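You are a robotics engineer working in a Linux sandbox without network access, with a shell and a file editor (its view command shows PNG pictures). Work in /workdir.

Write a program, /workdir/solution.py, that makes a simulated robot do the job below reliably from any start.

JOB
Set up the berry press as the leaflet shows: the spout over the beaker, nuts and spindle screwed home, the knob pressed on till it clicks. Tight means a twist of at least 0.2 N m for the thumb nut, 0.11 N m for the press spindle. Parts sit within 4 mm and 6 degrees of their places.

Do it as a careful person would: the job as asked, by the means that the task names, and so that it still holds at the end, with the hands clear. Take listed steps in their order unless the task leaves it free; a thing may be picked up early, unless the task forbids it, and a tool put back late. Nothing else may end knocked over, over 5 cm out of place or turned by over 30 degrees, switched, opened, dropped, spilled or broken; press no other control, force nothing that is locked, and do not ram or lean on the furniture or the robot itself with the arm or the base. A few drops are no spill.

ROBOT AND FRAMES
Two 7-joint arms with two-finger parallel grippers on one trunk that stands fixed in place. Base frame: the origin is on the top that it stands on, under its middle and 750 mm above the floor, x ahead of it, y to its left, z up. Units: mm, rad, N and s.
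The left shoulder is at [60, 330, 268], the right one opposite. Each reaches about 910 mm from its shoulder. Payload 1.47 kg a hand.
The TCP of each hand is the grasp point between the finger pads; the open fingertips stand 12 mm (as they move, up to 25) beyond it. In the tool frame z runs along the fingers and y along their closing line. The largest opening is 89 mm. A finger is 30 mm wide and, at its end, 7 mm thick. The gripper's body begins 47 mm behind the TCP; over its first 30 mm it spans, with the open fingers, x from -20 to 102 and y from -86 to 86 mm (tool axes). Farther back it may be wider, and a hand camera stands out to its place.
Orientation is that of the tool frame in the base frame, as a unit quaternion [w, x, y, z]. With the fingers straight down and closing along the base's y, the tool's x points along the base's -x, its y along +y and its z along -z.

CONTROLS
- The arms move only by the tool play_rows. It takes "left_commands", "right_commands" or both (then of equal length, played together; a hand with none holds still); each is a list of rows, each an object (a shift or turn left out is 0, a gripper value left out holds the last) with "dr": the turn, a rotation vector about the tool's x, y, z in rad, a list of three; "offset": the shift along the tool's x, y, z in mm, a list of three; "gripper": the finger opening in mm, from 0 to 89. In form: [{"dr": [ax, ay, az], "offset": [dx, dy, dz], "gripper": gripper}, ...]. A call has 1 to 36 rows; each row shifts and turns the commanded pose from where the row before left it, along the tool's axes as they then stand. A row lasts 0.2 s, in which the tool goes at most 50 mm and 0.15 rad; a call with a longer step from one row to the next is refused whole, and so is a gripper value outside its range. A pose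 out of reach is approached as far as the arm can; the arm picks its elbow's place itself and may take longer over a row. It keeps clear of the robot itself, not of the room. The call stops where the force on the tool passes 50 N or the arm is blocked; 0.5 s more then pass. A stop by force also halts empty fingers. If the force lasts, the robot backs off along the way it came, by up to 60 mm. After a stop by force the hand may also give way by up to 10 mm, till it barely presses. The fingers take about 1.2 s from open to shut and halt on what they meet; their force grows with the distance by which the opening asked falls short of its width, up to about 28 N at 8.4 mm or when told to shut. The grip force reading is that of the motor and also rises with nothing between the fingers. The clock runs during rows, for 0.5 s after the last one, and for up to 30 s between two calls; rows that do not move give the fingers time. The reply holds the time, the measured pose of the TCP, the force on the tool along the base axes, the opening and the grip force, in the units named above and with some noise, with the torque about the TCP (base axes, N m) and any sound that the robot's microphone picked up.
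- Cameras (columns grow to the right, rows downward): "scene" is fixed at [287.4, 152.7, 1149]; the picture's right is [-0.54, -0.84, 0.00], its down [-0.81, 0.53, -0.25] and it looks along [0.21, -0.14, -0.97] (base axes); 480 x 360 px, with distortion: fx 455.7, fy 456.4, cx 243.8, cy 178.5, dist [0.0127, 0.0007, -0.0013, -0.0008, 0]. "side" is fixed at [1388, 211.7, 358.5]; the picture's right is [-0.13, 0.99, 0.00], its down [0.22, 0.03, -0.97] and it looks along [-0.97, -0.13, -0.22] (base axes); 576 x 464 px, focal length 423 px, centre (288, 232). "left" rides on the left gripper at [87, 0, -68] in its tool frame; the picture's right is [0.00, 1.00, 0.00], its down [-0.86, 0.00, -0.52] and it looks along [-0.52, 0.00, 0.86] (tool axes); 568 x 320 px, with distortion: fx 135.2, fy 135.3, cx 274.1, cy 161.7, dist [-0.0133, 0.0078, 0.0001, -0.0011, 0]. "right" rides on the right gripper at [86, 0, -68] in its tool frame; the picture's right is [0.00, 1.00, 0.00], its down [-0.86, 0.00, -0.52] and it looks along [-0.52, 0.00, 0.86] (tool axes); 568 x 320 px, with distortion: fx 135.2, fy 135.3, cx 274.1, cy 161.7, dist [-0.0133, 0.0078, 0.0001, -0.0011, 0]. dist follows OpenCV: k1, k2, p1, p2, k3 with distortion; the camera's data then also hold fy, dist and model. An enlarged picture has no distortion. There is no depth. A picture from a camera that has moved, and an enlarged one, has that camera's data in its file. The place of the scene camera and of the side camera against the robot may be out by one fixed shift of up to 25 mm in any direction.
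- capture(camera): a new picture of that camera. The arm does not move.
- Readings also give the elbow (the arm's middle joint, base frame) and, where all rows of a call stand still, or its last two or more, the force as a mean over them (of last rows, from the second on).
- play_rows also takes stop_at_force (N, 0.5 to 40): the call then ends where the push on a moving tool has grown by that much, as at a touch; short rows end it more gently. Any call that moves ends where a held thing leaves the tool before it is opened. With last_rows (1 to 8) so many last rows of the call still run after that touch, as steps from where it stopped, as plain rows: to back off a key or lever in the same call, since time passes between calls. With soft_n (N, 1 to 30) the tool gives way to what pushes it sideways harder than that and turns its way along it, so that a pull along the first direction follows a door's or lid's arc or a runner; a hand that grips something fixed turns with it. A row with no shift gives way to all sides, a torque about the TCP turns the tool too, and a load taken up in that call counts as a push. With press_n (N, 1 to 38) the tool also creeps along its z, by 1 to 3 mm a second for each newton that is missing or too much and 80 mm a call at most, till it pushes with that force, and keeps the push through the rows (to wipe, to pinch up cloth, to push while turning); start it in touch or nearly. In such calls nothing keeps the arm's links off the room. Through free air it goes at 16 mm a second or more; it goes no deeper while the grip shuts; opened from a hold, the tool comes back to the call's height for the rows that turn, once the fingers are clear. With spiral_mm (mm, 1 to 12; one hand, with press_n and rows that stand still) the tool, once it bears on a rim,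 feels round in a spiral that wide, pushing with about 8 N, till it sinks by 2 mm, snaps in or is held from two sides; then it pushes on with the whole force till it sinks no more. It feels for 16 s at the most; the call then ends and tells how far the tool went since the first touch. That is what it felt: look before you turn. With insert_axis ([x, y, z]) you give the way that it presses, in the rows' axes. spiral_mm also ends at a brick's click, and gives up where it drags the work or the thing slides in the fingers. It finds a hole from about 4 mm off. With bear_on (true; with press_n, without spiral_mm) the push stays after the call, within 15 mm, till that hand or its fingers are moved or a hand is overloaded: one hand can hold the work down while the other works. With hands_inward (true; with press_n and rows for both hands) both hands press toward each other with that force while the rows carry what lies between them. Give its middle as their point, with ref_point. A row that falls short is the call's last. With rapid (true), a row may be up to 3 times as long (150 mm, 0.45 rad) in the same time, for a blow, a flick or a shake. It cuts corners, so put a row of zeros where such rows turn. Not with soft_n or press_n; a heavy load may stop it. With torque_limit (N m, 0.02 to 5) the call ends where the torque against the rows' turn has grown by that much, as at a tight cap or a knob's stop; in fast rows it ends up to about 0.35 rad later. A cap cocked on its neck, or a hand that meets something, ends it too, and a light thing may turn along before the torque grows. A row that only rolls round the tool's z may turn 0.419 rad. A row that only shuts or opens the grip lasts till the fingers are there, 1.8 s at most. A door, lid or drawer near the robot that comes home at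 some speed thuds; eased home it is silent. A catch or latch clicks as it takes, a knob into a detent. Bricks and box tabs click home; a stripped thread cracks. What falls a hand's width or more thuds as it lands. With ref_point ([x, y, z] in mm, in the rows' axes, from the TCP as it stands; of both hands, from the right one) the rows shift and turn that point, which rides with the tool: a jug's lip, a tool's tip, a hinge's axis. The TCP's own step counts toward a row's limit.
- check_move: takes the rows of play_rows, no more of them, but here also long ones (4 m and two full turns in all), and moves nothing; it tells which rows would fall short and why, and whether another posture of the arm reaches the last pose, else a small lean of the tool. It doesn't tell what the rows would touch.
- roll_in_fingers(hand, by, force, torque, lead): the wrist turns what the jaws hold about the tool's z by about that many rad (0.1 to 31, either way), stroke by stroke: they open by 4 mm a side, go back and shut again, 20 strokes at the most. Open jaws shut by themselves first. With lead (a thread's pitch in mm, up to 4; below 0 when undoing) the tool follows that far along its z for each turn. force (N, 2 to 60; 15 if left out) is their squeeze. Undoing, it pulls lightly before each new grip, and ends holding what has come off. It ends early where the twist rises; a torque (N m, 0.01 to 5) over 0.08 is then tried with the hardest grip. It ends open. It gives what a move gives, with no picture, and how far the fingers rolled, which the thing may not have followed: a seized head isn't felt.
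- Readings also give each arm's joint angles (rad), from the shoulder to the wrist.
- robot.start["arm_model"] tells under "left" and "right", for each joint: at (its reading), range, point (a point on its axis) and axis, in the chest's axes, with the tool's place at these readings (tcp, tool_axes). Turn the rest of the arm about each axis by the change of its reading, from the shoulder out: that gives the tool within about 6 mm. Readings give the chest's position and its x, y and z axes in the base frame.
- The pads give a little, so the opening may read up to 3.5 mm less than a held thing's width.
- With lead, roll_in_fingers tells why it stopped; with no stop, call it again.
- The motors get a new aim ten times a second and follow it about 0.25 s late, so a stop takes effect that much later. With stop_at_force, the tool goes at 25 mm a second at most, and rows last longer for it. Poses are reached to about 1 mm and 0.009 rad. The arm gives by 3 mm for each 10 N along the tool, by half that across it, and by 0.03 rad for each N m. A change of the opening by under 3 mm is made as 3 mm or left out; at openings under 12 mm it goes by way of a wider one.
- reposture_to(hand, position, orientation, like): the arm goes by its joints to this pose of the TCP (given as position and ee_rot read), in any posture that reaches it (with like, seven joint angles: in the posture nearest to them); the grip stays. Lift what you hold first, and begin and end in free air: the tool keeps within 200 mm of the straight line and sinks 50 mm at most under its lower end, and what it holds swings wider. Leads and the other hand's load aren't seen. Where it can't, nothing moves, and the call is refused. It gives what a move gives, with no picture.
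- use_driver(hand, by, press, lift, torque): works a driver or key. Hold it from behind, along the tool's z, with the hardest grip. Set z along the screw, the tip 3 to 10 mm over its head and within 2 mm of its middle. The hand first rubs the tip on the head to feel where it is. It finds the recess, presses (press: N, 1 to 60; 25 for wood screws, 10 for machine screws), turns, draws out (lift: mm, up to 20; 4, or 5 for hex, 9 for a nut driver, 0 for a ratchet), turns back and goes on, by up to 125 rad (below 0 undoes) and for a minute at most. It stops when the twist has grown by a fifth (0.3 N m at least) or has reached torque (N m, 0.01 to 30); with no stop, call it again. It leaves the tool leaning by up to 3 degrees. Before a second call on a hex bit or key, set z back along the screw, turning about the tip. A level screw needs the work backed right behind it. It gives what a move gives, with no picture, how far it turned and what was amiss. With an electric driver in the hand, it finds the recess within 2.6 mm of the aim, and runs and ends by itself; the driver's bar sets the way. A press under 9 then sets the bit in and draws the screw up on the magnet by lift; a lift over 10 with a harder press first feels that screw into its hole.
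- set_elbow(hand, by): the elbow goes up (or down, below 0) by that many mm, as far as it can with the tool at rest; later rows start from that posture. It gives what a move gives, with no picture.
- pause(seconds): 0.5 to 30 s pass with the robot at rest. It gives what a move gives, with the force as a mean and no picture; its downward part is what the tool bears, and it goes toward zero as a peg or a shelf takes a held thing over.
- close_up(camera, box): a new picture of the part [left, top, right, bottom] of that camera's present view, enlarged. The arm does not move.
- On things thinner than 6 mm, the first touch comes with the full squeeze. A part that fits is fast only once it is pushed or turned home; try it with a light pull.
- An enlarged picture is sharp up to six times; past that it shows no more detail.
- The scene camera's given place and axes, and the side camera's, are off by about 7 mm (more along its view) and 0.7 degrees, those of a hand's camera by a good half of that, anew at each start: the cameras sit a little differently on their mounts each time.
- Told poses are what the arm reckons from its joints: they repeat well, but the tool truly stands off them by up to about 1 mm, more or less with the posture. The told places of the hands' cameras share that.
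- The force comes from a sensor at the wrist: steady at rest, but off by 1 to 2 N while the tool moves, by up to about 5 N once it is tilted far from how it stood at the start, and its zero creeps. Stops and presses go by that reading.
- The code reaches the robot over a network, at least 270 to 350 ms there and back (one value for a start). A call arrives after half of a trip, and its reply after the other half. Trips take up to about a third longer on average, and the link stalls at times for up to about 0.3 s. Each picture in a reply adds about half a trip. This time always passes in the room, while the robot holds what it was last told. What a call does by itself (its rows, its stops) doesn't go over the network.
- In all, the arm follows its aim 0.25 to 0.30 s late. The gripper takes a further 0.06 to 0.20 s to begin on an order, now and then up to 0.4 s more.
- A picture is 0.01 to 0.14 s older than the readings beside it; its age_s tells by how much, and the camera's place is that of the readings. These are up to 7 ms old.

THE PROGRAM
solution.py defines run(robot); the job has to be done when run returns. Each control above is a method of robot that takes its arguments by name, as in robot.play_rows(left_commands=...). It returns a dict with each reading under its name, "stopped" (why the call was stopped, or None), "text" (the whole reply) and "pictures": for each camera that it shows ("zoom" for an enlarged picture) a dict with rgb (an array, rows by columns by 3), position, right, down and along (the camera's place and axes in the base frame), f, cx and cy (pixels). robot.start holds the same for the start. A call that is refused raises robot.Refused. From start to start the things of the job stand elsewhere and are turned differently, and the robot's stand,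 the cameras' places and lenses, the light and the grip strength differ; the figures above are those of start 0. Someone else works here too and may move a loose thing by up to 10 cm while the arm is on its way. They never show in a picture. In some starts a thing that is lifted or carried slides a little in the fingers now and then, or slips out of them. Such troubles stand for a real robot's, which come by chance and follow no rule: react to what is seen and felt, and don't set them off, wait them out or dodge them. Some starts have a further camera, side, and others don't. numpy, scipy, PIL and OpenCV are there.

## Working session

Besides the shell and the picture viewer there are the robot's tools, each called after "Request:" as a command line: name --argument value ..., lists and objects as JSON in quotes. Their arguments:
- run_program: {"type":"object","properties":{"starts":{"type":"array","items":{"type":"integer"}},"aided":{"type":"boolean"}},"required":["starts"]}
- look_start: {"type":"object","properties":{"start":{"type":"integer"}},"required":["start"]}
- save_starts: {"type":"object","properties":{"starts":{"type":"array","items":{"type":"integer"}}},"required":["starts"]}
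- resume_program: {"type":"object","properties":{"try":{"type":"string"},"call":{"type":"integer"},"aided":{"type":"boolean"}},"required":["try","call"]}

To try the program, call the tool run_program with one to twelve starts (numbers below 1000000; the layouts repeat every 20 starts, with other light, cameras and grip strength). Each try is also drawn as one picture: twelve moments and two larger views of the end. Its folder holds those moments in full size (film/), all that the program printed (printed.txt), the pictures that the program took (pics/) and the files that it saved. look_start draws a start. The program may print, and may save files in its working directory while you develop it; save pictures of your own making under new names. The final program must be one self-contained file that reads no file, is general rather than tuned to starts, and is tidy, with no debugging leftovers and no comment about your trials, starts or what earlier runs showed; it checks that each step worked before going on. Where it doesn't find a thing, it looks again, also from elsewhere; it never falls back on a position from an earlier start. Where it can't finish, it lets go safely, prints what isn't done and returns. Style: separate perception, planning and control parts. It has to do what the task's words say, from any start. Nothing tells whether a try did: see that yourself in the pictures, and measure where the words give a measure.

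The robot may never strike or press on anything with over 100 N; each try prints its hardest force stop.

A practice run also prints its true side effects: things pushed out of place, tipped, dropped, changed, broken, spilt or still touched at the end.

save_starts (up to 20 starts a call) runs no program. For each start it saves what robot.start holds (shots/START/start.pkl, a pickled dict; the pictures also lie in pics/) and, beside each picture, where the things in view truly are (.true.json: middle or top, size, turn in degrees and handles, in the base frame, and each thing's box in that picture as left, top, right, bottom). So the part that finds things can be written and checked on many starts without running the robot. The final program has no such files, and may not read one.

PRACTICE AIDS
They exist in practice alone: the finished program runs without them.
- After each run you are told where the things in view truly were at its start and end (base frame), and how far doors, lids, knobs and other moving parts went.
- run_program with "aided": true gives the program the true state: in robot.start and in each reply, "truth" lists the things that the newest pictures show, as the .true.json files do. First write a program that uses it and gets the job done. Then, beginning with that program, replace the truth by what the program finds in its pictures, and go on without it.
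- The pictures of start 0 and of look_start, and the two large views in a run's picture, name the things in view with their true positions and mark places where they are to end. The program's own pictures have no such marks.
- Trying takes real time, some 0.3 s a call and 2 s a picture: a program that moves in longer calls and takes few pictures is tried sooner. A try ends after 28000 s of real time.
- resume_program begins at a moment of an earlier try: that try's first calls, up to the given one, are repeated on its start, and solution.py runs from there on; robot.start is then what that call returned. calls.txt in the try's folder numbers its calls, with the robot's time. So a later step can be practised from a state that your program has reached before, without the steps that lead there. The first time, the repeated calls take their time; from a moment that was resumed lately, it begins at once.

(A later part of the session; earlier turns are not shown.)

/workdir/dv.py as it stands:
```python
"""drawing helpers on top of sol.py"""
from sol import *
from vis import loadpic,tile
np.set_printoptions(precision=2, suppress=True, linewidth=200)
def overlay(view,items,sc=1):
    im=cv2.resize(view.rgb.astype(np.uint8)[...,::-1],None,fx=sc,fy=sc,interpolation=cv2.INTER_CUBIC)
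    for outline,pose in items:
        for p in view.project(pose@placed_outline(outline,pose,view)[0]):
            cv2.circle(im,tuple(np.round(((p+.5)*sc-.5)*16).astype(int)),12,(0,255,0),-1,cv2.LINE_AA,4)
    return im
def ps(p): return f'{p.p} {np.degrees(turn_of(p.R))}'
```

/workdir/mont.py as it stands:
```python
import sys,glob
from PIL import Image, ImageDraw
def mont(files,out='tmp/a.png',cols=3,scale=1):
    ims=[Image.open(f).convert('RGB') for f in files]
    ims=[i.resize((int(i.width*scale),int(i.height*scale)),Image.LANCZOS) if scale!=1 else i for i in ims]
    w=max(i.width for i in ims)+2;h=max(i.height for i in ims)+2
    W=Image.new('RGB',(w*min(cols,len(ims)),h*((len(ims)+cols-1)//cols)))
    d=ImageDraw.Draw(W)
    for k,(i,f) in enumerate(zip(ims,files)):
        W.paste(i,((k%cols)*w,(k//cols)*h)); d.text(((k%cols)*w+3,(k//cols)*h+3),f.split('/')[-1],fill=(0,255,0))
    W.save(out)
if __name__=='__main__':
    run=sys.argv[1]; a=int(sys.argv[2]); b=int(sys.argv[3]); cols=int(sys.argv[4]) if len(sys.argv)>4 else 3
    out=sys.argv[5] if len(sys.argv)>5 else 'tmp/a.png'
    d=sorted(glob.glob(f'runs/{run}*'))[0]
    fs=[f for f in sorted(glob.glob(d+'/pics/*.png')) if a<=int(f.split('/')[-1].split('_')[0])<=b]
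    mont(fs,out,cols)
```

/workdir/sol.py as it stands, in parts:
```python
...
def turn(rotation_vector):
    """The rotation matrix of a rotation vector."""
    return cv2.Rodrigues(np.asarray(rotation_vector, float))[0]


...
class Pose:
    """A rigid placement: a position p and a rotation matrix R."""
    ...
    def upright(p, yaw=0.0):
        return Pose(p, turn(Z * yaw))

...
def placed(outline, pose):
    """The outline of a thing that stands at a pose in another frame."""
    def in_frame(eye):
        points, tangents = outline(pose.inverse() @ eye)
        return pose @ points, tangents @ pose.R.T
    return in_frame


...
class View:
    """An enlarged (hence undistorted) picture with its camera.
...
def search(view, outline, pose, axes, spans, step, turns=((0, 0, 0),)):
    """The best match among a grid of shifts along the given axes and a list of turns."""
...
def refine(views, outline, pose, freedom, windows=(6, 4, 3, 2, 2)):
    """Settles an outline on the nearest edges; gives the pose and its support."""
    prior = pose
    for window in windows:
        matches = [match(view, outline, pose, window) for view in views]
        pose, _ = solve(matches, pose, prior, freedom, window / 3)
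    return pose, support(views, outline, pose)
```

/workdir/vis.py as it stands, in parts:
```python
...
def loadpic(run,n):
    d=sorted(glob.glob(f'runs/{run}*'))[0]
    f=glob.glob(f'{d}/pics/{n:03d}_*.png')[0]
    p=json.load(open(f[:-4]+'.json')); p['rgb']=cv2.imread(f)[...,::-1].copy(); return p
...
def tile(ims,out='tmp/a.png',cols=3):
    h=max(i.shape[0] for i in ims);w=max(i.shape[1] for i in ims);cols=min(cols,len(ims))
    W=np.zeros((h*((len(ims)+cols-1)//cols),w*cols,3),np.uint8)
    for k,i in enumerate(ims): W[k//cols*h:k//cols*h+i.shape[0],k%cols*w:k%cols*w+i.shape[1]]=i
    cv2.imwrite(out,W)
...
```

Request:
resume_program --try "009_start0" --call 177 --aided true

```text
start 0: the program ran to its end; ended at 422 s after 89 calls; force stops 0; side effects: none; picture: runs/015_start0/film.png
truly, at the start (base frame, mm): juice beaker middle [366.0, -248.0, 32.0], turned -33.0 degrees; juice pan middle [245.0, -53.0, 24.0], turned -135.0 degrees; currant basket middle [479.0, -131.0, 42.0], turned -125.0 degrees; pressing plate middle [686.0, 177.0, 30.0], turned -23.0 degrees; cross beam middle [549.0, 286.0, 19.0], turned 126.0 degrees; thumb nut middle [602.0, 98.0, 20.0], turned 153.0 degrees; thumb nut middle [701.0, 295.0, 20.0], turned 25.0 degrees; press spindle middle [561.0, 8.0, 22.0], turned 91.0 degrees; star knob middle [590.0, -52.0, 25.0], turned -42.0 degrees; nutcracker lever middle [190.0, 723.0, 218.0], turned to 95.0 degrees (shut 95.0, open 0.0); spinner lid middle [503.0, 649.0, 156.0], turned to -0.0 degrees (shut 0.0, open 100.0); spinner basket middle [499.0, 654.0, 80.0], turned to -0.0 degrees (shut 0.0, open 360.0); salad spinner middle [500.0, 667.0, 79.0], turned 45.0 degrees; nutcracker middle [269.0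, 828.0, 41.0], turned 143.0 degrees; walnut middle [90.0, 674.0, 20.0], turned 46.0 degrees; walnut middle [62.0, 650.0, 20.0], turned 47.0 degrees
truly, at the end (base frame, mm): juice beaker middle [464.0, 3.0, 44.0], turned -32.0 degrees; juice pan middle [407.0, 59.0, 84.0], turned 46.0 degrees; currant basket middle [398.0, 70.0, 106.0], turned -124.0 degrees; pressing plate middle [690.0, 175.0, 30.0], turned -15.0 degrees; cross beam middle [397.0, 71.0, 169.0], turned -135.0 degrees; thumb nut middle [458.0, 133.0, 184.0], turned -49.0 degrees; thumb nut middle [701.0, 295.0, 20.0], turned 25.0 degrees; press spindle middle [561.0, 8.0, 22.0], turned 91.0 degrees; star knob middle [590.0, -52.0, 25.0], turned -42.0 degrees; press stand middle [414.0, 53.0, 101.0], turned 45.0 degrees; press work board middle [435.0, 32.0, 17.0], turned 45.0 degrees; press leaflet middle [226.0, 242.0, 133.0], turned 46.0 degrees
truly, parts that move: nutcracker lever turns from 95 (shut) to 0 (open) degrees: 95 at the start, 95 to 95 on the way, 95 at the end; spinner lid turns from 0 (shut) to 100 (open) degrees: -0 at the start, -0 to -0 on the way, -0 at the end; spinner basket turns from 0 (shut) to 360 (open) degrees: -0 at the start, -0 to -0 on the way, -0 at the end
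8.3 None real 3.3
step t 402.6 p [458.5, 133.4, 204.1] j7 1.801 F [0.9, 0.8, 0.6] T [0.17, -0.1, 0.09] w 27.6 27.6 None real 3.2
step t 403.6 p [458.4, 132.8, 203.8] j7 1.644 F [-0.2, -0.7, 0.7] T [0.12, -0.05, -0.05] w 26.4 27.6 None real 3.1
step t 404.6 p [458.5, 133.4, 204.0] j7 1.513 F [0.3, 0.2, 0.6] T [0.1, -0.03, 0.48] w 26.4 27.9 None real 3.0
step t 405.7 p [458.1, 132.6, 203.9] j7 1.358 F [-1.2, 0.1, 0.8] T [0.06, -0.07, 0.35] w 27.6 27.9 None real 3.5
   TRUE {'name': 'thumb nut', 'centre': [458.0, 133.0, 184.0], 'yaw': -47.0, 'tilt': 0, 'foot_top_z': [176.0, 192.0]}
   TRUE {'name': 'thumb nut', 'centre': [701.0, 295.0, 20.0], 'yaw': 25.0, 'tilt': 0, 'foot_top_z': [12.0, 28.0]}
step t 407.1 p [458.2, 132.8, 203.9] j7 1.206 F [-0.7, -0.6, 0.3] T [0.09, -0.03, 0.26] w 27.9 27.8 None real 3.2
step t 408.2 p [458.3, 133.0, 203.9] j7 1.052 F [-0.4, -0.2, 0.7] T [0.06, -0.03, 0.14] w 27.6 27.6 None real 2.9
step t 409.2 p [458.3, 133.0, 203.5] j7 0.902 F [0.3, -0.7, 0.1] T [0.11, -0.04, -0.01] w 26.7 27.9 None real 2.6
step t 411.0 p [458.2, 132.9, 203.1] j7 0.764 F [0.3, -1.9, -1.4] T [0.24, -0.23, 0.39] w 26.1 25.9 None real 5.3
step t 412.0 p [458.1, 133.0, 202.8] j7 0.614 F [0.4, -1.3, -3.0] T [0.11, -0.04, 0.37] w 27.3 27.4 None real 3.6
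   TRUE {'name': 'thumb nut', 'centre': [458.0, 133.0, 184.0], 'yaw': -49.0, 'tilt': 0, 'foot_top_z': [176.0, 192.0]}
   TRUE {'name': 'thumb nut', 'centre': [701.0, 295.0, 20.0], 'yaw': 25.0, 'tilt': 0, 'foot_top_z': [12.0, 28.0]}
step t 413.5 p [458.3, 133.1, 202.6] j7 0.463 F [1.9, -1.8, -5.3] T [0.14, -0.11, 0.29] w 27.6 27.7 None real 3.2
step t 414.5 p [457.1, 133.2, 202.6] j7 0.309 F [-2.7, -0.3, -4.2] T [0.08, 0.02, 0.18] w 27.9 28.1 None real 2.9
step t 415.6 p [458.5, 132.7, 202.6] j7 0.15 F [2.6, -1.2, -6.0] T [0.13, -0.03, 0.05] w 27.3 27.9 None real 2.8
step t 416.6 p [457.7, 133.6, 202.4] j7 0.005 F [-1.8, 0.9, -4.3] T [-0.03, 0.05, 0.0] w 26.1 25.7 None real 2.8
step t 417.6 p [458.8, 132.8, 202.8] j7 -0.133 F [1.8, -2.3, -6.1] T [0.12, -0.13, 0.42] w 26.7 27.6 None real 3.1
   TRUE {'name': 'thumb nut', 'centre': [458.0, 133.0, 184.0], 'yaw': -49.0, 'tilt': 0, 'foot_top_z': [176.0, 192.0]}
   TRUE {'name': 'thumb nut', 'centre': [701.0, 295.0, 20.0], 'yaw': 25.0, 'tilt': 0, 'foot_top_z': [12.0, 28.0]}
open t 421.1 p [458.9, 132.9, 201.4] j7 -0.143 F [-0.6, -0.6, 0.4] T [0.1, -0.1, 0.0] w 39.6 0.1 None real 7.2
  cam in tool [ 87.2    0.27 -68.78] [ -0.17 999.96   1.43] [-519.03   -1.32  854.81]
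```

```bash
cd /workdir && cut -c1-220 runs/015_start0/printed.txt | sed -n 14,110p; ls runs/015_start0/pics; python3 mont.py 015 190 300 4
```

```text
left at [657.5  74.8 262.7] err [-0.5  -0.2   0.93] rot [-1.85  0.76 -2.34] F [-0.7, -0.6, 0.3] w 27.6 t 277.3
ik [ 0.46 -0.11  0.    2.01  0.    1.24 -0.33] 1.0361768408118908e-05 3.303240912401562e-08
reposture None [457.9, 133.2, 280.0] [0.386, -0.113, 0.07, 2.016, 0.01, 1.239, -0.335] 279.5 3.052265167236328
left at [458.3 133.3 227. ] err [-0.23  0.37  0.23] rot [-1.85  0.76 -2.34] F [-0.4, -0.8, 0.3] w 27.6 t 280.8
STOPPED stopped in row 13 (left hand): the force on the tool changed by as much as was asked; the commanded pose now lies on the row's line, as far along as the tool got
left at [458.6 132.8 214.9] err [ 0.07 -0.13  8.13] rot [-1.08  2.61 -2.34] F [-0.4, 0.1, -0.8] w 27.6 t 284.1
time_s: 284.1
left_position: [458.6, 132.8, 214.9]
left_ee_rot: [0.001, 0.924, -0.384, -0.001]
left_ft_force: [-0.4, 0.1, -0.8]
left_ft_torque: [0.08, -0.01, 0.0]
left_gripper_width: 27.6
left_finger_force: 28.0
left_joint angles: [0.384, -0.066, 0.073, 2.154, 0.007, 1.054, -0.333]
left_elbow: [88.8, 314.0, 564.0]
right_position: [450.0, -519.8, 379.8]
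right_ee_rot: [0.0, 0.985, -0.173, 0.0]
right_ft_force: [0.5, 0.1, 0.3]
right_ft_torque: [-0.02, 0.08, 0.01]
right_gripper_width: 88.8
right_finger_force: 0.1
right_joint angles: [-0.414, -0.138, -0.037, 1.756, -0.005, 1.524, -0.101]
right_elbow: [70.0, -337.0, 565.0]
left joints allow a turn about the tool's z of: [2.618, -3.316]
chest position: [0.1, 0.0, 268.1]
chest axes: [[1.0, 0.0, 0.0], [0.0, 1.0, 0.0], [0.0, 0.0, 1.0]]
stopped in row 13 (left hand): the force on the tool changed by as much as was asked; the commanded pose now lies on the row's line, as far along as the tool got
turned t 286.9 p [457.7, 133.1, 214.4] j7 -2.691 F [-2.6, 1.3, 1.4] T [0.01, -0.03, 0.03] w 27.6 27.9 None real 6.3
open t 288.1 p [458.6, 132.4, 214.5] j7 -2.693 F [-0.3, -0.3, 0.5] T [0.05, -0.04, 0.0] w 35.7 0.1 None real 1.9
back t 291.8 p [458.3, 132.9, 214.4] j7 2.691 F [0.0, -0.7, 0.4] T [0.12, 0.0, 0.0] w 35.7 0.1 None real 3.0
shut t 293.2 p [458.3, 132.8, 214.4] j7 2.688 F [0.0, -0.8, 0.6] T [0.1, 0.02, 0.0] w 26.7 23.4 None real 2.4
turned t 298.4 p [458.2, 133.2, 213.1] j7 -2.695 F [-1.0, -0.2, 0.2] T [0.06, -0.09, 0.02] w 26.1 26.7 None real 15.7
open t 299.6 p [458.2, 133.2, 213.1] j7 -2.693 F [-0.6, -0.3, 0.3] T [0.05, -0.1, 0.0] w 36.3 0.0 None real 1.7
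back t 303.4 p [458.3, 132.9, 212.8] j7 2.695 F [-0.8, -0.4, 0.8] T [0.07, -0.09, 0.01] w 36.3 0.0 None real 3.2
shut t 305.5 p [458.3, 133.0, 212.8] j7 2.691 F [-0.7, -0.8, 0.5] T [0.09, -0.07, 0.01] w 26.7 27.2 None real 4.0
turned t 310.0 p [457.7, 133.2, 211.6] j7 -2.693 F [-3.6, 1.3, 1.6] T [0.07, 0.03, 0.03] w 26.1 26.4 None real 13.0
open t 311.4 p [458.5, 132.7, 211.7] j7 -2.684 F [-0.5, -0.2, 0.7] T [0.04, -0.08, 0.0] w 36.3 0.0 None real 2.9
back t 315.2 p [458.5, 132.8, 211.9] j7 2.679 F [-0.1, -0.2, 0.9] T [0.03, -0.01, 0.0] w 36.3 0.1 None real 3.8
shut t 317.4 p [458.6, 132.9, 212.0] j7 2.681 F [0.0, -0.2, 1.1] T [0.03, 0.01, 0.01] w 27.3 27.6 None real 4.0
turned t 321.8 p [458.6, 133.1, 210.6] j7 -2.686 F [-1.3, -0.3, 3.3] T [0.09, -0.01, 0.03] w 26.7 27.0 None real 13.9
open t 323.2 p [458.7, 133.1, 209.6] j7 -2.688 F [-0.4, -0.5, 0.8] T [0.07, -0.06, 0.0] w 36.0 0.1 None real 2.3
back t 326.9 p [458.1, 132.7, 210.0] j7 2.695 F [-0.4, -0.3, 0.1] T [0.05, -0.06, 0.0] w 36.0 0.0 None real 3.5
shut t 328.3 p [458.4, 132.9, 210.0] j7 2.691 F [0.0, -0.4, 0.4] T [0.1, -0.01, 0.02] w 27.6 23.6 None real 2.7
turned t 332.7 p [458.7, 133.0, 208.9] j7 -2.691 F [-0.5, -0.9, 0.5] T [0.11, -0.06, 0.03] w 27.6 24.0 None real 13.3
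open t 334.1 p [458.7, 133.0, 208.8] j7 -2.693 F [-0.3, -0.7, 0.6] T [0.11, -0.05, 0.0] w 35.7 0.0 None real 2.7
back t 337.8 p [458.3, 132.5, 209.2] j7 2.693 F [-0.2, -0.8, 0.5] T [0.13, -0.03, 0.0] w 35.7 0.0 None real 3.3
shut t 339.2 p [458.5, 132.7, 209.3] j7 2.695 F [0.4, -0.2, 0.6] T [0.11, -0.04, 0.0] w 27.9 25.8 None real 2.3
turned t 344.9 p [458.6, 133.1, 208.3] j7 -2.697 F [-0.9, -0.4, 3.2] T [0.09, -0.01, 0.02] w 27.9 26.1 None real 18.7
open t 346.4 p [459.1, 132.7, 207.5] j7 -2.693 F [-0.6, -0.6, 0.5] T [0.09, -0.08, 0.0] w 36.0 0.0 None real 3.2
back t 350.0 p [458.4, 133.1, 207.6] j7 2.695 F [-0.6, -0.5, 0.4] T [0.09, -0.09, 0.0] w 36.0 0.1 None real 3.8
shut t 351.6 p [458.4, 133.0, 207.4] j7 2.691 F [-0.7, -0.6, 0.3] T [0.08, -0.1, 0.01] w 27.9 24.9 None real 3.2
turned t 356.8 p [458.7, 133.1, 206.1] j7 -2.691 F [-0.5, -0.5, 0.6] T [0.05, -0.07, 0.0] w 27.9 25.3 None real 17.1
open t 358.6 p [458.7, 133.2, 206.1] j7 -2.691 F [-0.4, -0.3, 0.7] T [0.06, -0.06, 0.0] w 36.0 0.1 None real 2.7
back t 362.4 p [458.8, 132.9, 205.6] j7 2.69 F [-0.6, -0.7, 0.1] T [0.12, -0.1, 0.0] w 36.0 0.1 None real 3.8
shut t 364.2 p [458.6, 132.9, 205.6] j7 2.691 F [-0.6, -0.9, 0.3] T [0.13, -0.04, 0.0] w 27.6 24.7 None real 2.9
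turned t 369.9 p [458.6, 133.0, 204.4] j7 -2.693 F [-0.1, -0.6, 0.6] T [0.06, -0.04, -0.01] w 27.6 24.5 None real 15.4
open t 371.3 p [458.6, 133.1, 204.3] j7 -2.691 F [-0.1, -0.3, 0.6] T [0.05, -0.02, 0.01] w 35.7 0.0 None real 2.1
back t 374.9 p [458.6, 132.9, 204.2] j7 2.69 F [-0.5, -0.5, 0.4] T [0.09, -0.08, 0.0] w 35.7 0.2 None real 3.4
shut t 376.3 p [458.6, 132.8, 204.2] j7 2.69 F [-0.4, -0.5, 0.6] T [0.09, -0.07, 0.0] w 27.3 23.1 None real 2.6
STOPPED stopped in row 4 (left hand): the torque grew by the amount asked; the commanded pose is now the measured one
turned t 377.8 p [458.4, 132.8, 204.1] j7 1.869 F [-0.6, -0.1, 0.7] T [0.1, -0.09, -0.04] w 26.1 27.0 None real 4.8
   TRUE {'name': 'thumb nut', 'centre': [458.0, 133.0, 184.0], 'yaw': -31.0, 'tilt': 0, 'foot_top_z': [176.0, 192.0]}
   TRUE {'name': 'thumb nut', 'centre': [701.0, 295.0, 20.0], 'yaw': 25.0, 'tilt': 0, 'foot_top_z': [12.0, 28.0]}
open t 379.7 p [458.4, 132.8, 204.0] j7 1.871 F [-0.7, -0.6, 0.5] T [0.1, -0.1, 0.0] w 36.3 0.1 None real 3.2
   TRUE {'name': 'thumb nut', 'centre': [458.0, 133.0, 184.0], 'yaw': -31.0, 'tilt': 0, 'foot_top_z': [176.0, 192.0]}
   TRUE {'name': 'thumb nut', 'centre': [701.0, 295.0, 20.0], 'yaw': 25.0, 'tilt': 0, 'foot_top_z': [12.0, 28.0]}
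shut t 383.7 p [458.5, 132.9, 203.9] j7 2.697 F [-0.2, -0.4, 0.7] T [0.21, -0.11, -0.15] w 26.4 27.4 None real 4.5
step t 384.8 p [458.6, 132.8, 203.9] j7 2.663 F [0.0, -1.0, 0.7] T [0.16, -0.05, 0.19] w 26.1 26.6 None real 3.4
step t 385.8 p [458.6, 132.8, 203.9] j7 2.625 F [-0.2, -0.4, 0.7] T [0.09, -0.07, 0.28] w 26.1 26.5 None real 3.4
step t 386.8 p [458.5, 132.8, 203.9] j7 2.588 F [-0.7, -0.4, 0.6] T [0.04, -0.1, 0.33] w 26.1 26.9 None real 3.1
step t 387.8 p [458.5, 132.9, 203.9] j7 2.548 F [-0.8, -0.7, 0.8] T [0.11, -0.16, 0.35] w 26.1 26.9 None real 3.1
step t 388.9 p [458.5, 132.9, 203.9] j7 2.512 F [-0.5, -0.7, 0.5] T [0.02, -0.1, 0.35] w 26.1 25.8 None real 3.1
   TRUE {'name': 'thumb nut', 'centre': [458.0, 133.0, 184.0], 'yaw': -39.0, 'tilt': 0, 'foot_top_z': [176.0, 192.0]}
   TRUE {'name': 'thumb nut', 'centre': [701.0, 295.0, 20.0], 'yaw': 25.0, 'tilt': 0, 'foot_top_z': [12.0, 28.0]}
step t 390.3 p [458.5, 132.9, 203.9] j7 2.471 F [-0.7, -0.4, 0.8] T [0.05, 0.02, 0.43] w 26.1 26.3 None real 3.4
step t 391.4 p [458.5, 132.9, 203.9] j7 2.435 F [-0.2, -0.7, 0.1] T [0.03, -0.06, 0.46] w 26.1 26.5 None real 3.0
step t 392.4 p [458.5, 133.0, 203.9] j7 2.391 F [0.0, -1.0, 0.6] T [0.1, 0.04, 0.55] w 26.1 26.4 None real 3.0
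step t 393.4 p [458.4, 133.1, 203.9] j7 2.354 F [-0.9, -0.3, 0.9] T [0.05, -0.05, 0.48] w 26.4 27.5 None real 3.0
step t 394.4 p [458.4, 133.2, 203.9] j7 2.309 F [-0.7, -0.7, 0.7] T [0.09, -0.19, 0.46] w 26.7 27.9 None real 2.8
   TRUE {'name': 'thumb nut', 'centre': [458.0, 133.0, 184.0], 'yaw': -46.0, 'tilt': 0, 'foot_top_z': [176.0, 192.0]}
   TRUE {'name': 'thumb nut', 'centre': [701.0, 295.0, 20.0], 'yaw': 25.0, 'tilt': 0, 'foot_top_z': [12.0, 28.0]}
step t 396.0 p [458.4, 133.3, 203.9] j7 2.272 F [-0.2, -0.5, 0.5] T [0.07, -0.03, 0.46] w 26.7 27.9 None real 4.0
step t 397.0 p [458.4, 133.5, 204.1] j7 2.231 F [0.2, -0.5, 0.5] T [0.08, 0.0, 0.41] w 27.3 28.1 None real 3.5
step t 398.1 p [458.4, 133.6, 204.1] j7 2.189 F [-1.2, 0.0, 1.2] T [0.05, -0.02, 0.4] w 27.3 28.2 None real 3.0
step t 399.1 p [458.4, 133.2, 204.1] j7 2.147 F [0.9, 0.3, 0.6] T [0.1, -0.14, 0.38] w 27.6 28.2 None real 3.0
step t 400.1 p [458.4, 133.2, 204.1] j7 2.11 F [0.2, -0.8, 0.3] T [0.14, -0.06, 0.31] w 27.6 28.3 None real 2.8
   TRUE {'name': 'thumb nut', 'centre': [458.0, 133.0, 184.0], 'yaw': -47.0, 'tilt': 0, 'foot_top_z': [176.0, 192.0]}
   TRUE {'name': 'thumb nut', 'centre': [701.0, 295.0, 20.0], 'yaw': 25.0, 'tilt': 0, 'foot_top_z': [12.0, 28.0]}
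step t 401.6 p [458.4, 133.4, 204.1] j7 1.955 F [-0.4, -0.4, 0.6] T [0.08, -0.06, 0.22] w 27.9 28.3 None real 3.3
step t 402.6 p [458.5, 133.4, 204.1] j7 1.801 F [0.9, 0.8, 0.6] T [0.17, -0.1, 0.09] w 27.6 27.6 None real 3.2
step t 403.6 p [458.4, 132.8, 203.8] j7 1.644 F [-0.2, -0.7, 0.7] T [0.12, -0.05, -0.05] w 26.4 27.6 None real 3.1
step t 404.6 p [458.5, 133.4, 204.0] j7 1.513 F [0.3, 0.2, 0.6] T [0.1, -0.03, 0.48] w 26.4 27.9 None real 3.0
step t 405.7 p [458.1, 132.6, 203.9] j7 1.358 F [-1.2, 0.1, 0.8] T [0.06, -0.07, 0.35] w 27.6 27.9 None real 3.5
   TRUE {'name': 'thumb nut', 'centre': [458.0, 133.0, 184.0], 'yaw': -47.0, 'tilt': 0, 'foot_top_z': [176.0, 192.0]}
   TRUE {'name': 'thumb nut', 'centre': [701.0, 295.0, 20.0], 'yaw': 25.0, 'tilt': 0, 'foot_top_z': [12.0, 28.0]}
step t 407.1 p [458.2, 132.8, 203.9] j7 1.206 F [-0.7, -0.6, 0.3] T [0.09, -0.03, 0.26] w 27.9 27.8 None real 3.2
step t 408.2 p [458.3, 133.0, 203.9] j7 1.052 F [-0.4, -0.2, 0.7] T [0.06, -0.03, 0.14] w 27.6 27.6 None real 2.9
215_zoom.json
215_zoom.png
221_zoom.json
221_zoom.png
224_zoom.json
224_zoom.png
267_zoom.json
267_zoom.png
269_zoom.json
269_zoom.png
278_zoom.json
278_zoom.png
284_zoom.json
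284_zoom.png
290_zoom.json
290_zoom.png
297_zoom.json
297_zoom.png
303_zoom.json
303_zoom.png
309_zoom.json
309_zoom.png
311_zoom.json
311_zoom.png
```

View /workdir/tmp/a.png

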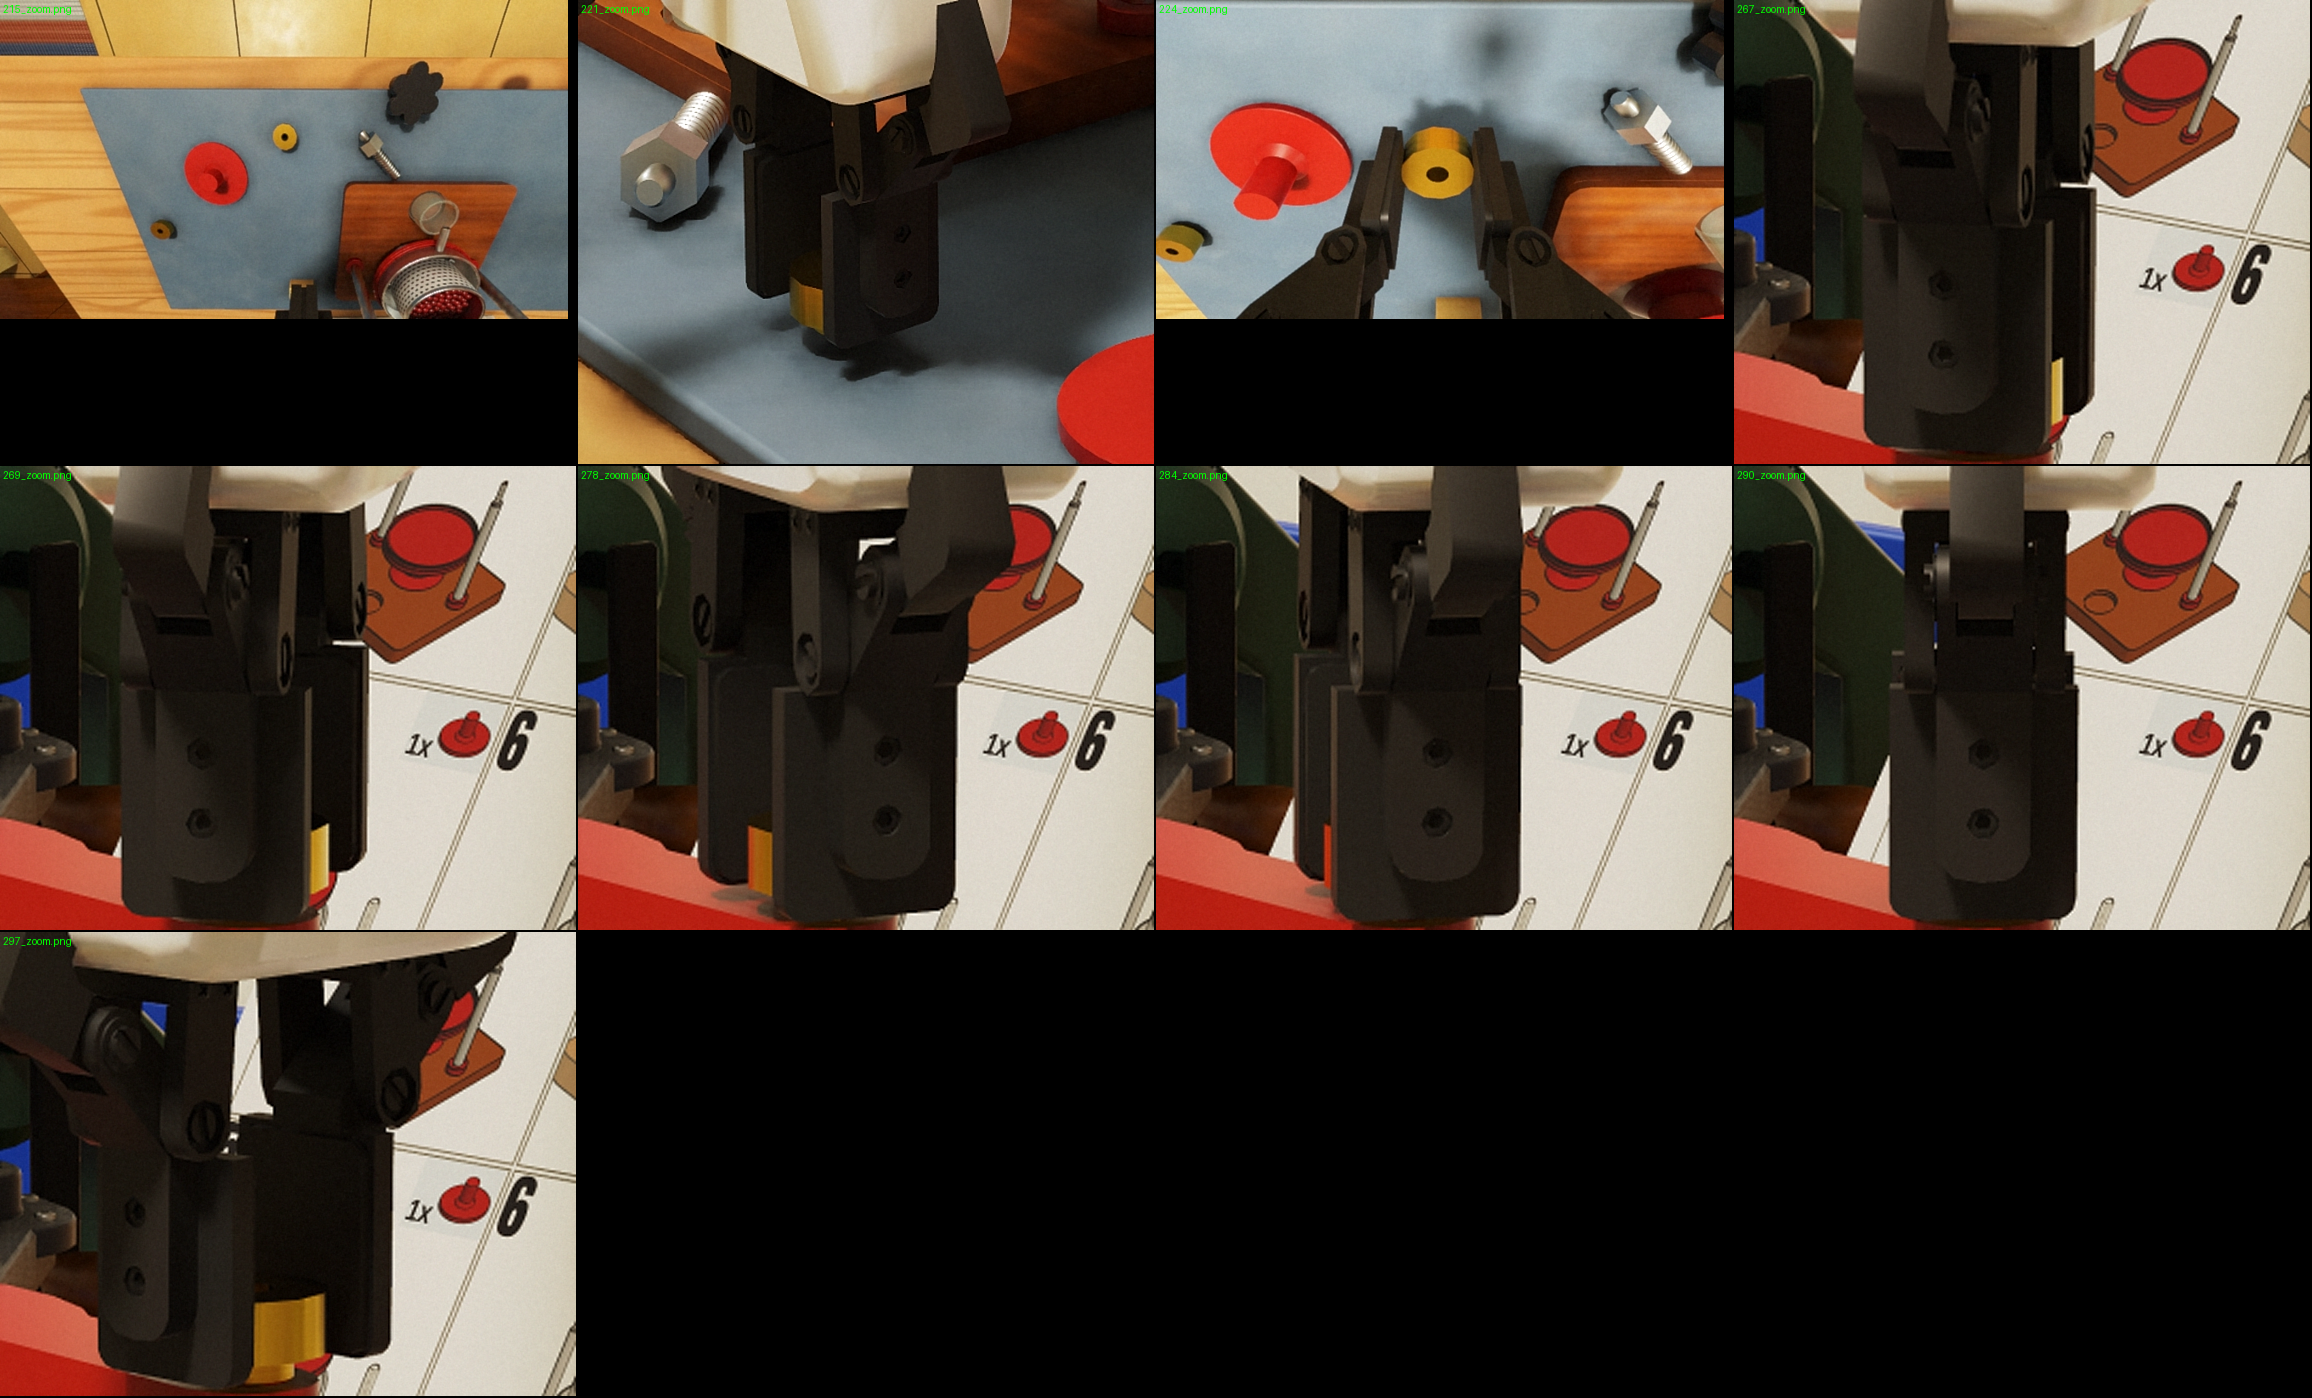

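```bash
cd /workdir && ls runs/012_start0/pics | grep png | tr '\n' ' '; python3 mont.py 012 216 244 3
```

```text
216_zoom.png 219_zoom.png 222_zoom.png 225_zoom.png 226_zoom.png 230_zoom.png 231_zoom.png 233_zoom.png 235_zoom.png 241_zoom.png 244_zoom.png 245_zoom.png 
```

View /workdir/tmp/a.png

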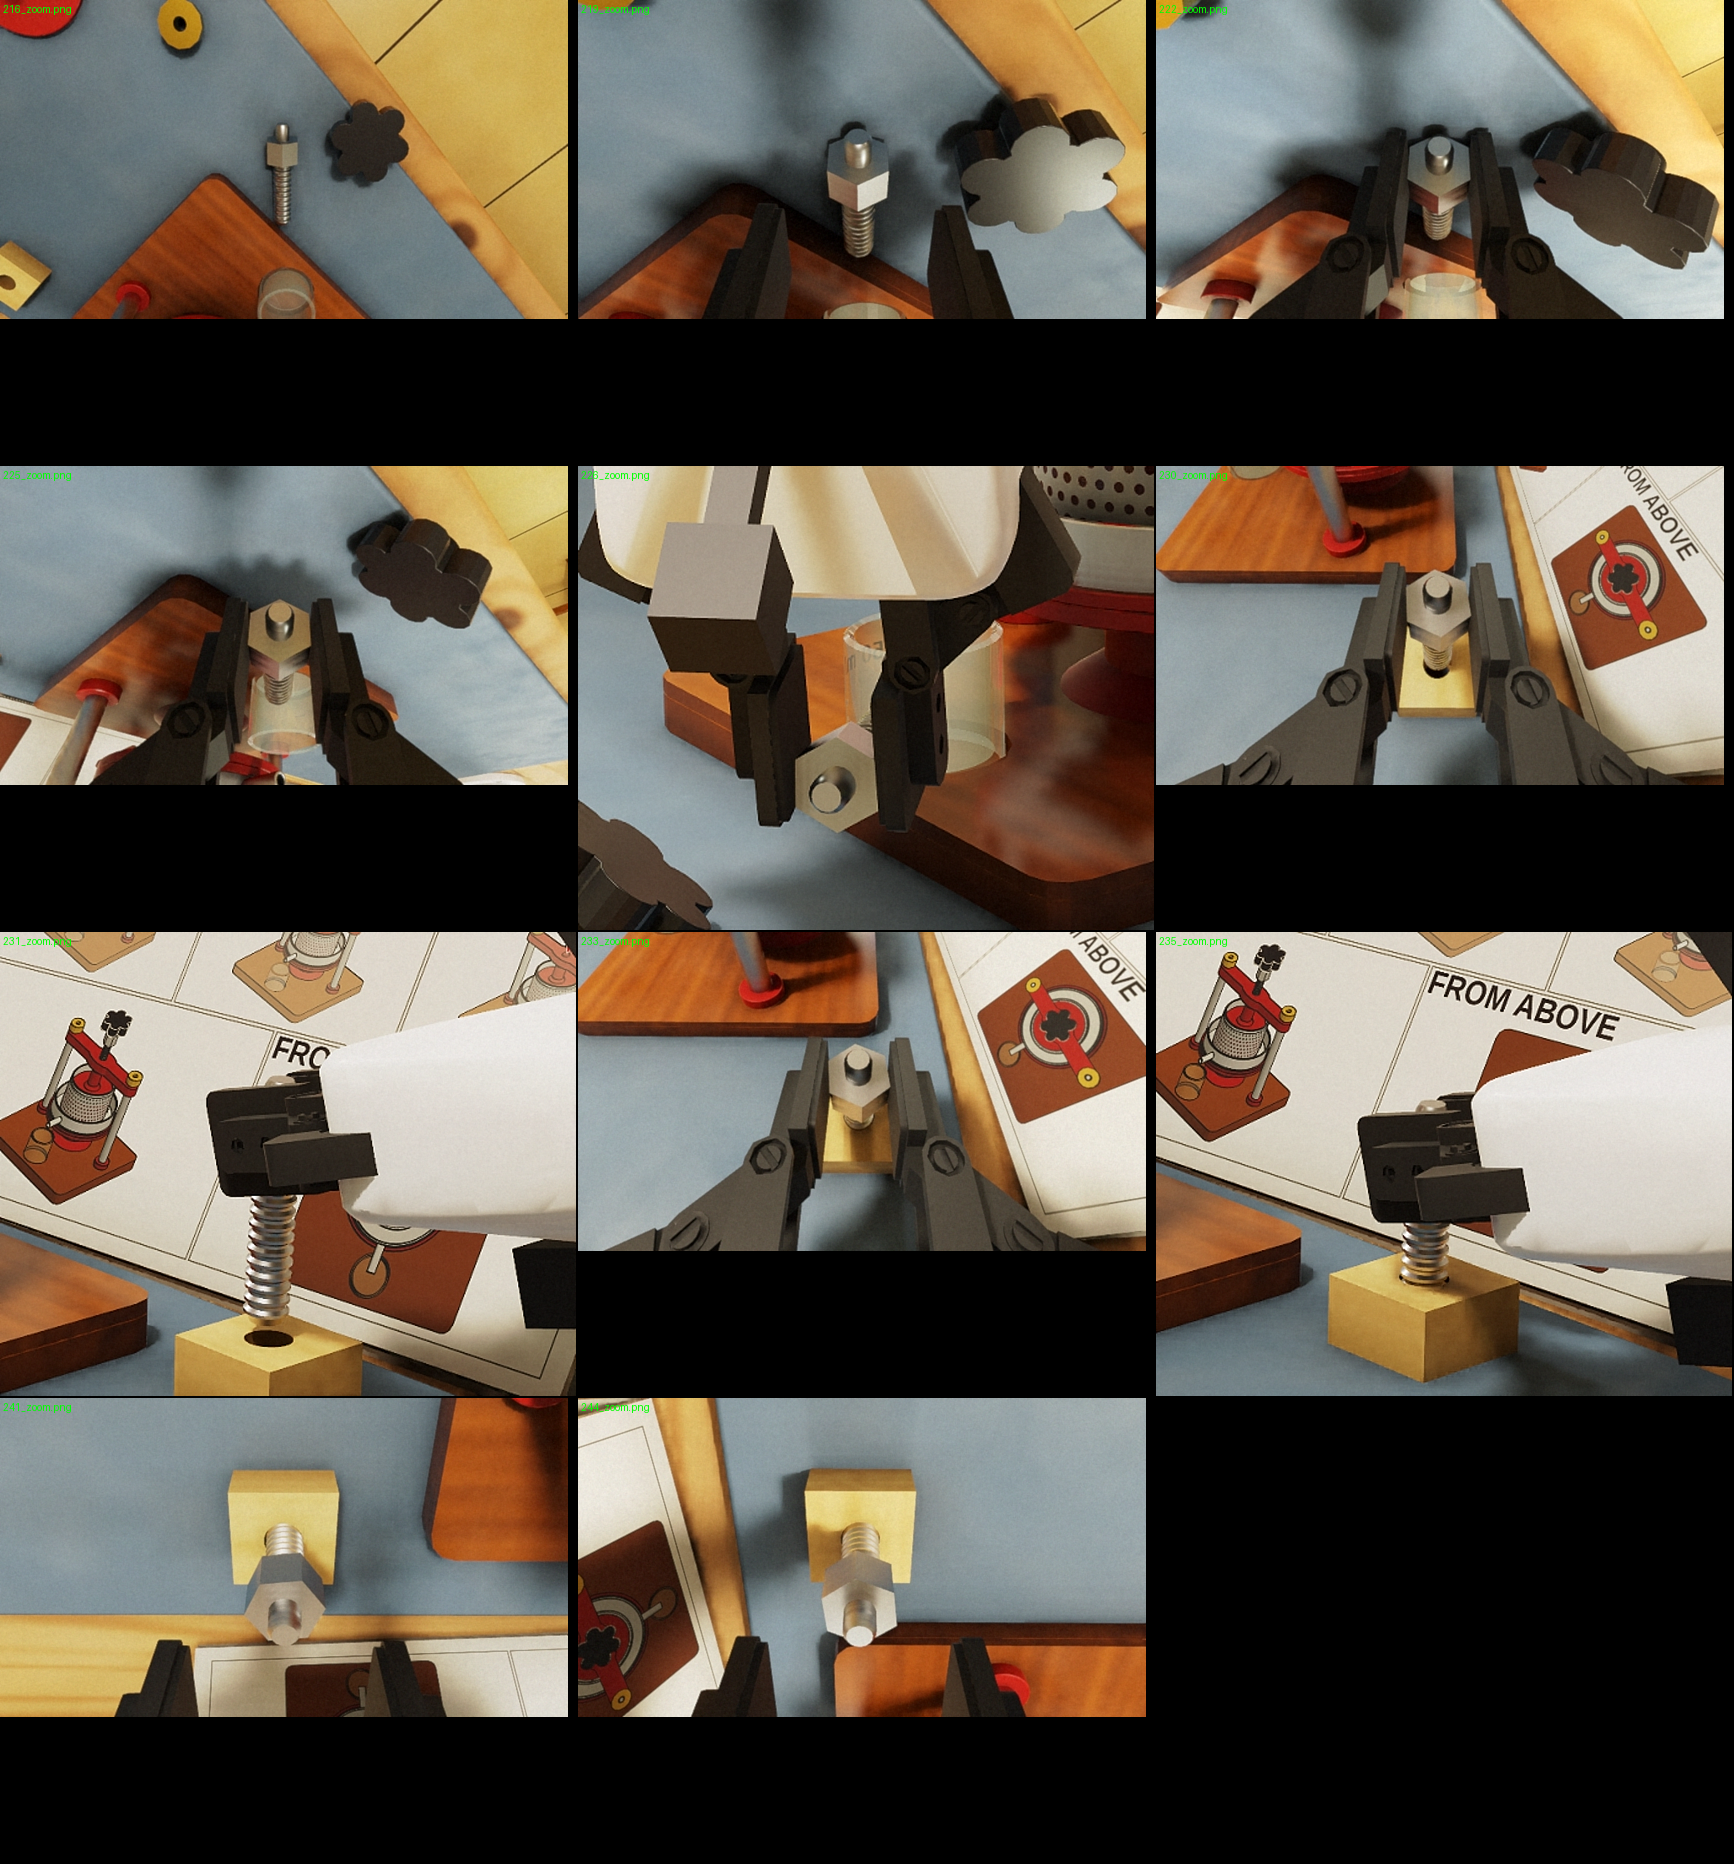

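```bash
cd /workdir && cat > t7.py <<'EOF'
from dv import *
import sol
M=Pose([0.74,-6.0,1.02],turn(np.array([-7.08,-2.04,-2.1])/1000))
V=lambda r,n: View(loadpic(r,n),M)
LY=Pose([-38.3,0,5.97],turn(Y*np.radians(84.5)))
vs=[V('012',241),V('012',244)]; vl=[V('012',219),V('012',216)]
best=[]
for hc in (12.7,13.1,13.5,13.9):
  for ht in (64,65,66,67):
    sol.HEX_CORNER=hc; sol.HEX_TOP=ht
    p=search(vs[0],spindle_outline,Pose.upright([470,236,12],np.radians(51)),[X,Y],[3,3],.5,[Z*a for a in np.radians(np.arange(-30,30,5))])
    p,s=refine(vs,spindle_outline,p,[3,3,0,0.01,0.01,.3])
    o=placed(spindle_outline,LY)
    q=search(vl[0],o,Pose.upright([561,8,12],.017),[X,Y],[3,3],.5); q,t=refine(vl,o,q,[3,3,0,0,0,.1])
    print(hc,ht,ps(p),round(s,2),ps(q),round(t,2)); best.append((s+t,hc,ht,p,q))
_,hc,ht,p,q=max(best,key=lambda b:b[0]); sol.HEX_CORNER=hc; sol.HEX_TOP=ht
ims=[overlay(v,[(spindle_outline,p)],3)[150:800,550:1150] for v in vs]+[overlay(v,[(o,q)],3)[250:900,550:1150] for v in vl]
tile(ims,cols=4)
EOF
python3 t7.py
```

```text
12.7 64 [470.11 237.29  12.  ] [ 0.39 -0.52 51.24] 0.45 [560.97   9.36  12.  ] [ 0.    0.   -0.75] 0.4
12.7 65 [470.16 237.11  12.  ] [ 0.2  -0.43 51.01] 0.55 [561.68   9.43  12.  ] [ 0.    0.   -0.88] 0.53
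12.7 66 [470.08 236.47  12.  ] [-0.21  0.01 50.69] 0.56 [561.1    9.37  12.  ] [ 0.    0.   -0.81] 0.55
12.7 67 [470.19 236.46  12.  ] [-0.32 -0.04 50.57] 0.48 [560.74   8.2   12.  ] [0.  0.  2.1] 0.55
13.1 64 [469.31 236.95  12.  ] [ 0.16  0.13 51.44] 0.42 [561.37   9.45  12.  ] [ 0.    0.   -1.14] 0.42
13.1 65 [469.34 236.92  12.  ] [ 0.13  0.09 51.27] 0.46 [561.37   9.45  12.  ] [ 0.    0.   -1.09] 0.47
13.1 66 [469.4 236.8  12. ] [ 0.38  0.04 51.52] 0.47 [561.51   9.49  12.  ] [ 0.    0.   -0.85] 0.51
13.1 67 [469.09 236.47  12.  ] [ 0.01  0.7  51.52] 0.43 [561.14   9.55  12.  ] [ 0.    0.   -0.74] 0.49
13.5 64 [468.62 237.19  12.  ] [ 0.36  0.35 50.88] 0.33 [561.59   9.61  12.  ] [ 0.    0.   -0.81] 0.39
13.5 65 [468.72 236.9   12.  ] [ 0.26  0.18 51.46] 0.37 [561.53   9.6   12.  ] [ 0.    0.   -0.86] 0.42
13.5 66 [468.75 236.75  12.  ] [ 0.24  0.32 51.27] 0.37 [561.71   9.53  12.  ] [ 0.    0.   -0.83] 0.47
13.5 67 [468.51 236.57  12.  ] [ 0.59  0.77 51.  ] 0.36 [561.4    9.63  12.  ] [ 0.    0.   -0.98] 0.45
13.9 64 [468.46 236.98  12.  ] [ 0.19  0.02 51.62] 0.3 [561.55   9.55  12.  ] [ 0.    0.   -0.89] 0.35
13.9 65 [468.69 237.01  12.  ] [ 0.02 -0.08 51.33] 0.3 [562.3    9.51  12.  ] [ 0.    0.   -1.06] 0.4
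13.9 66 [469.3  235.89  12.  ] [-0.02 -0.12 51.97] 0.27 [561.58   9.55  12.  ] [ 0.    0.   -0.88] 0.41
13.9 67 [468.72 236.91  12.  ] [ 0.44  0.26 56.33] 0.3 [561.52   9.54  12.  ] [ 0.    0.   -1.01] 0.41
```

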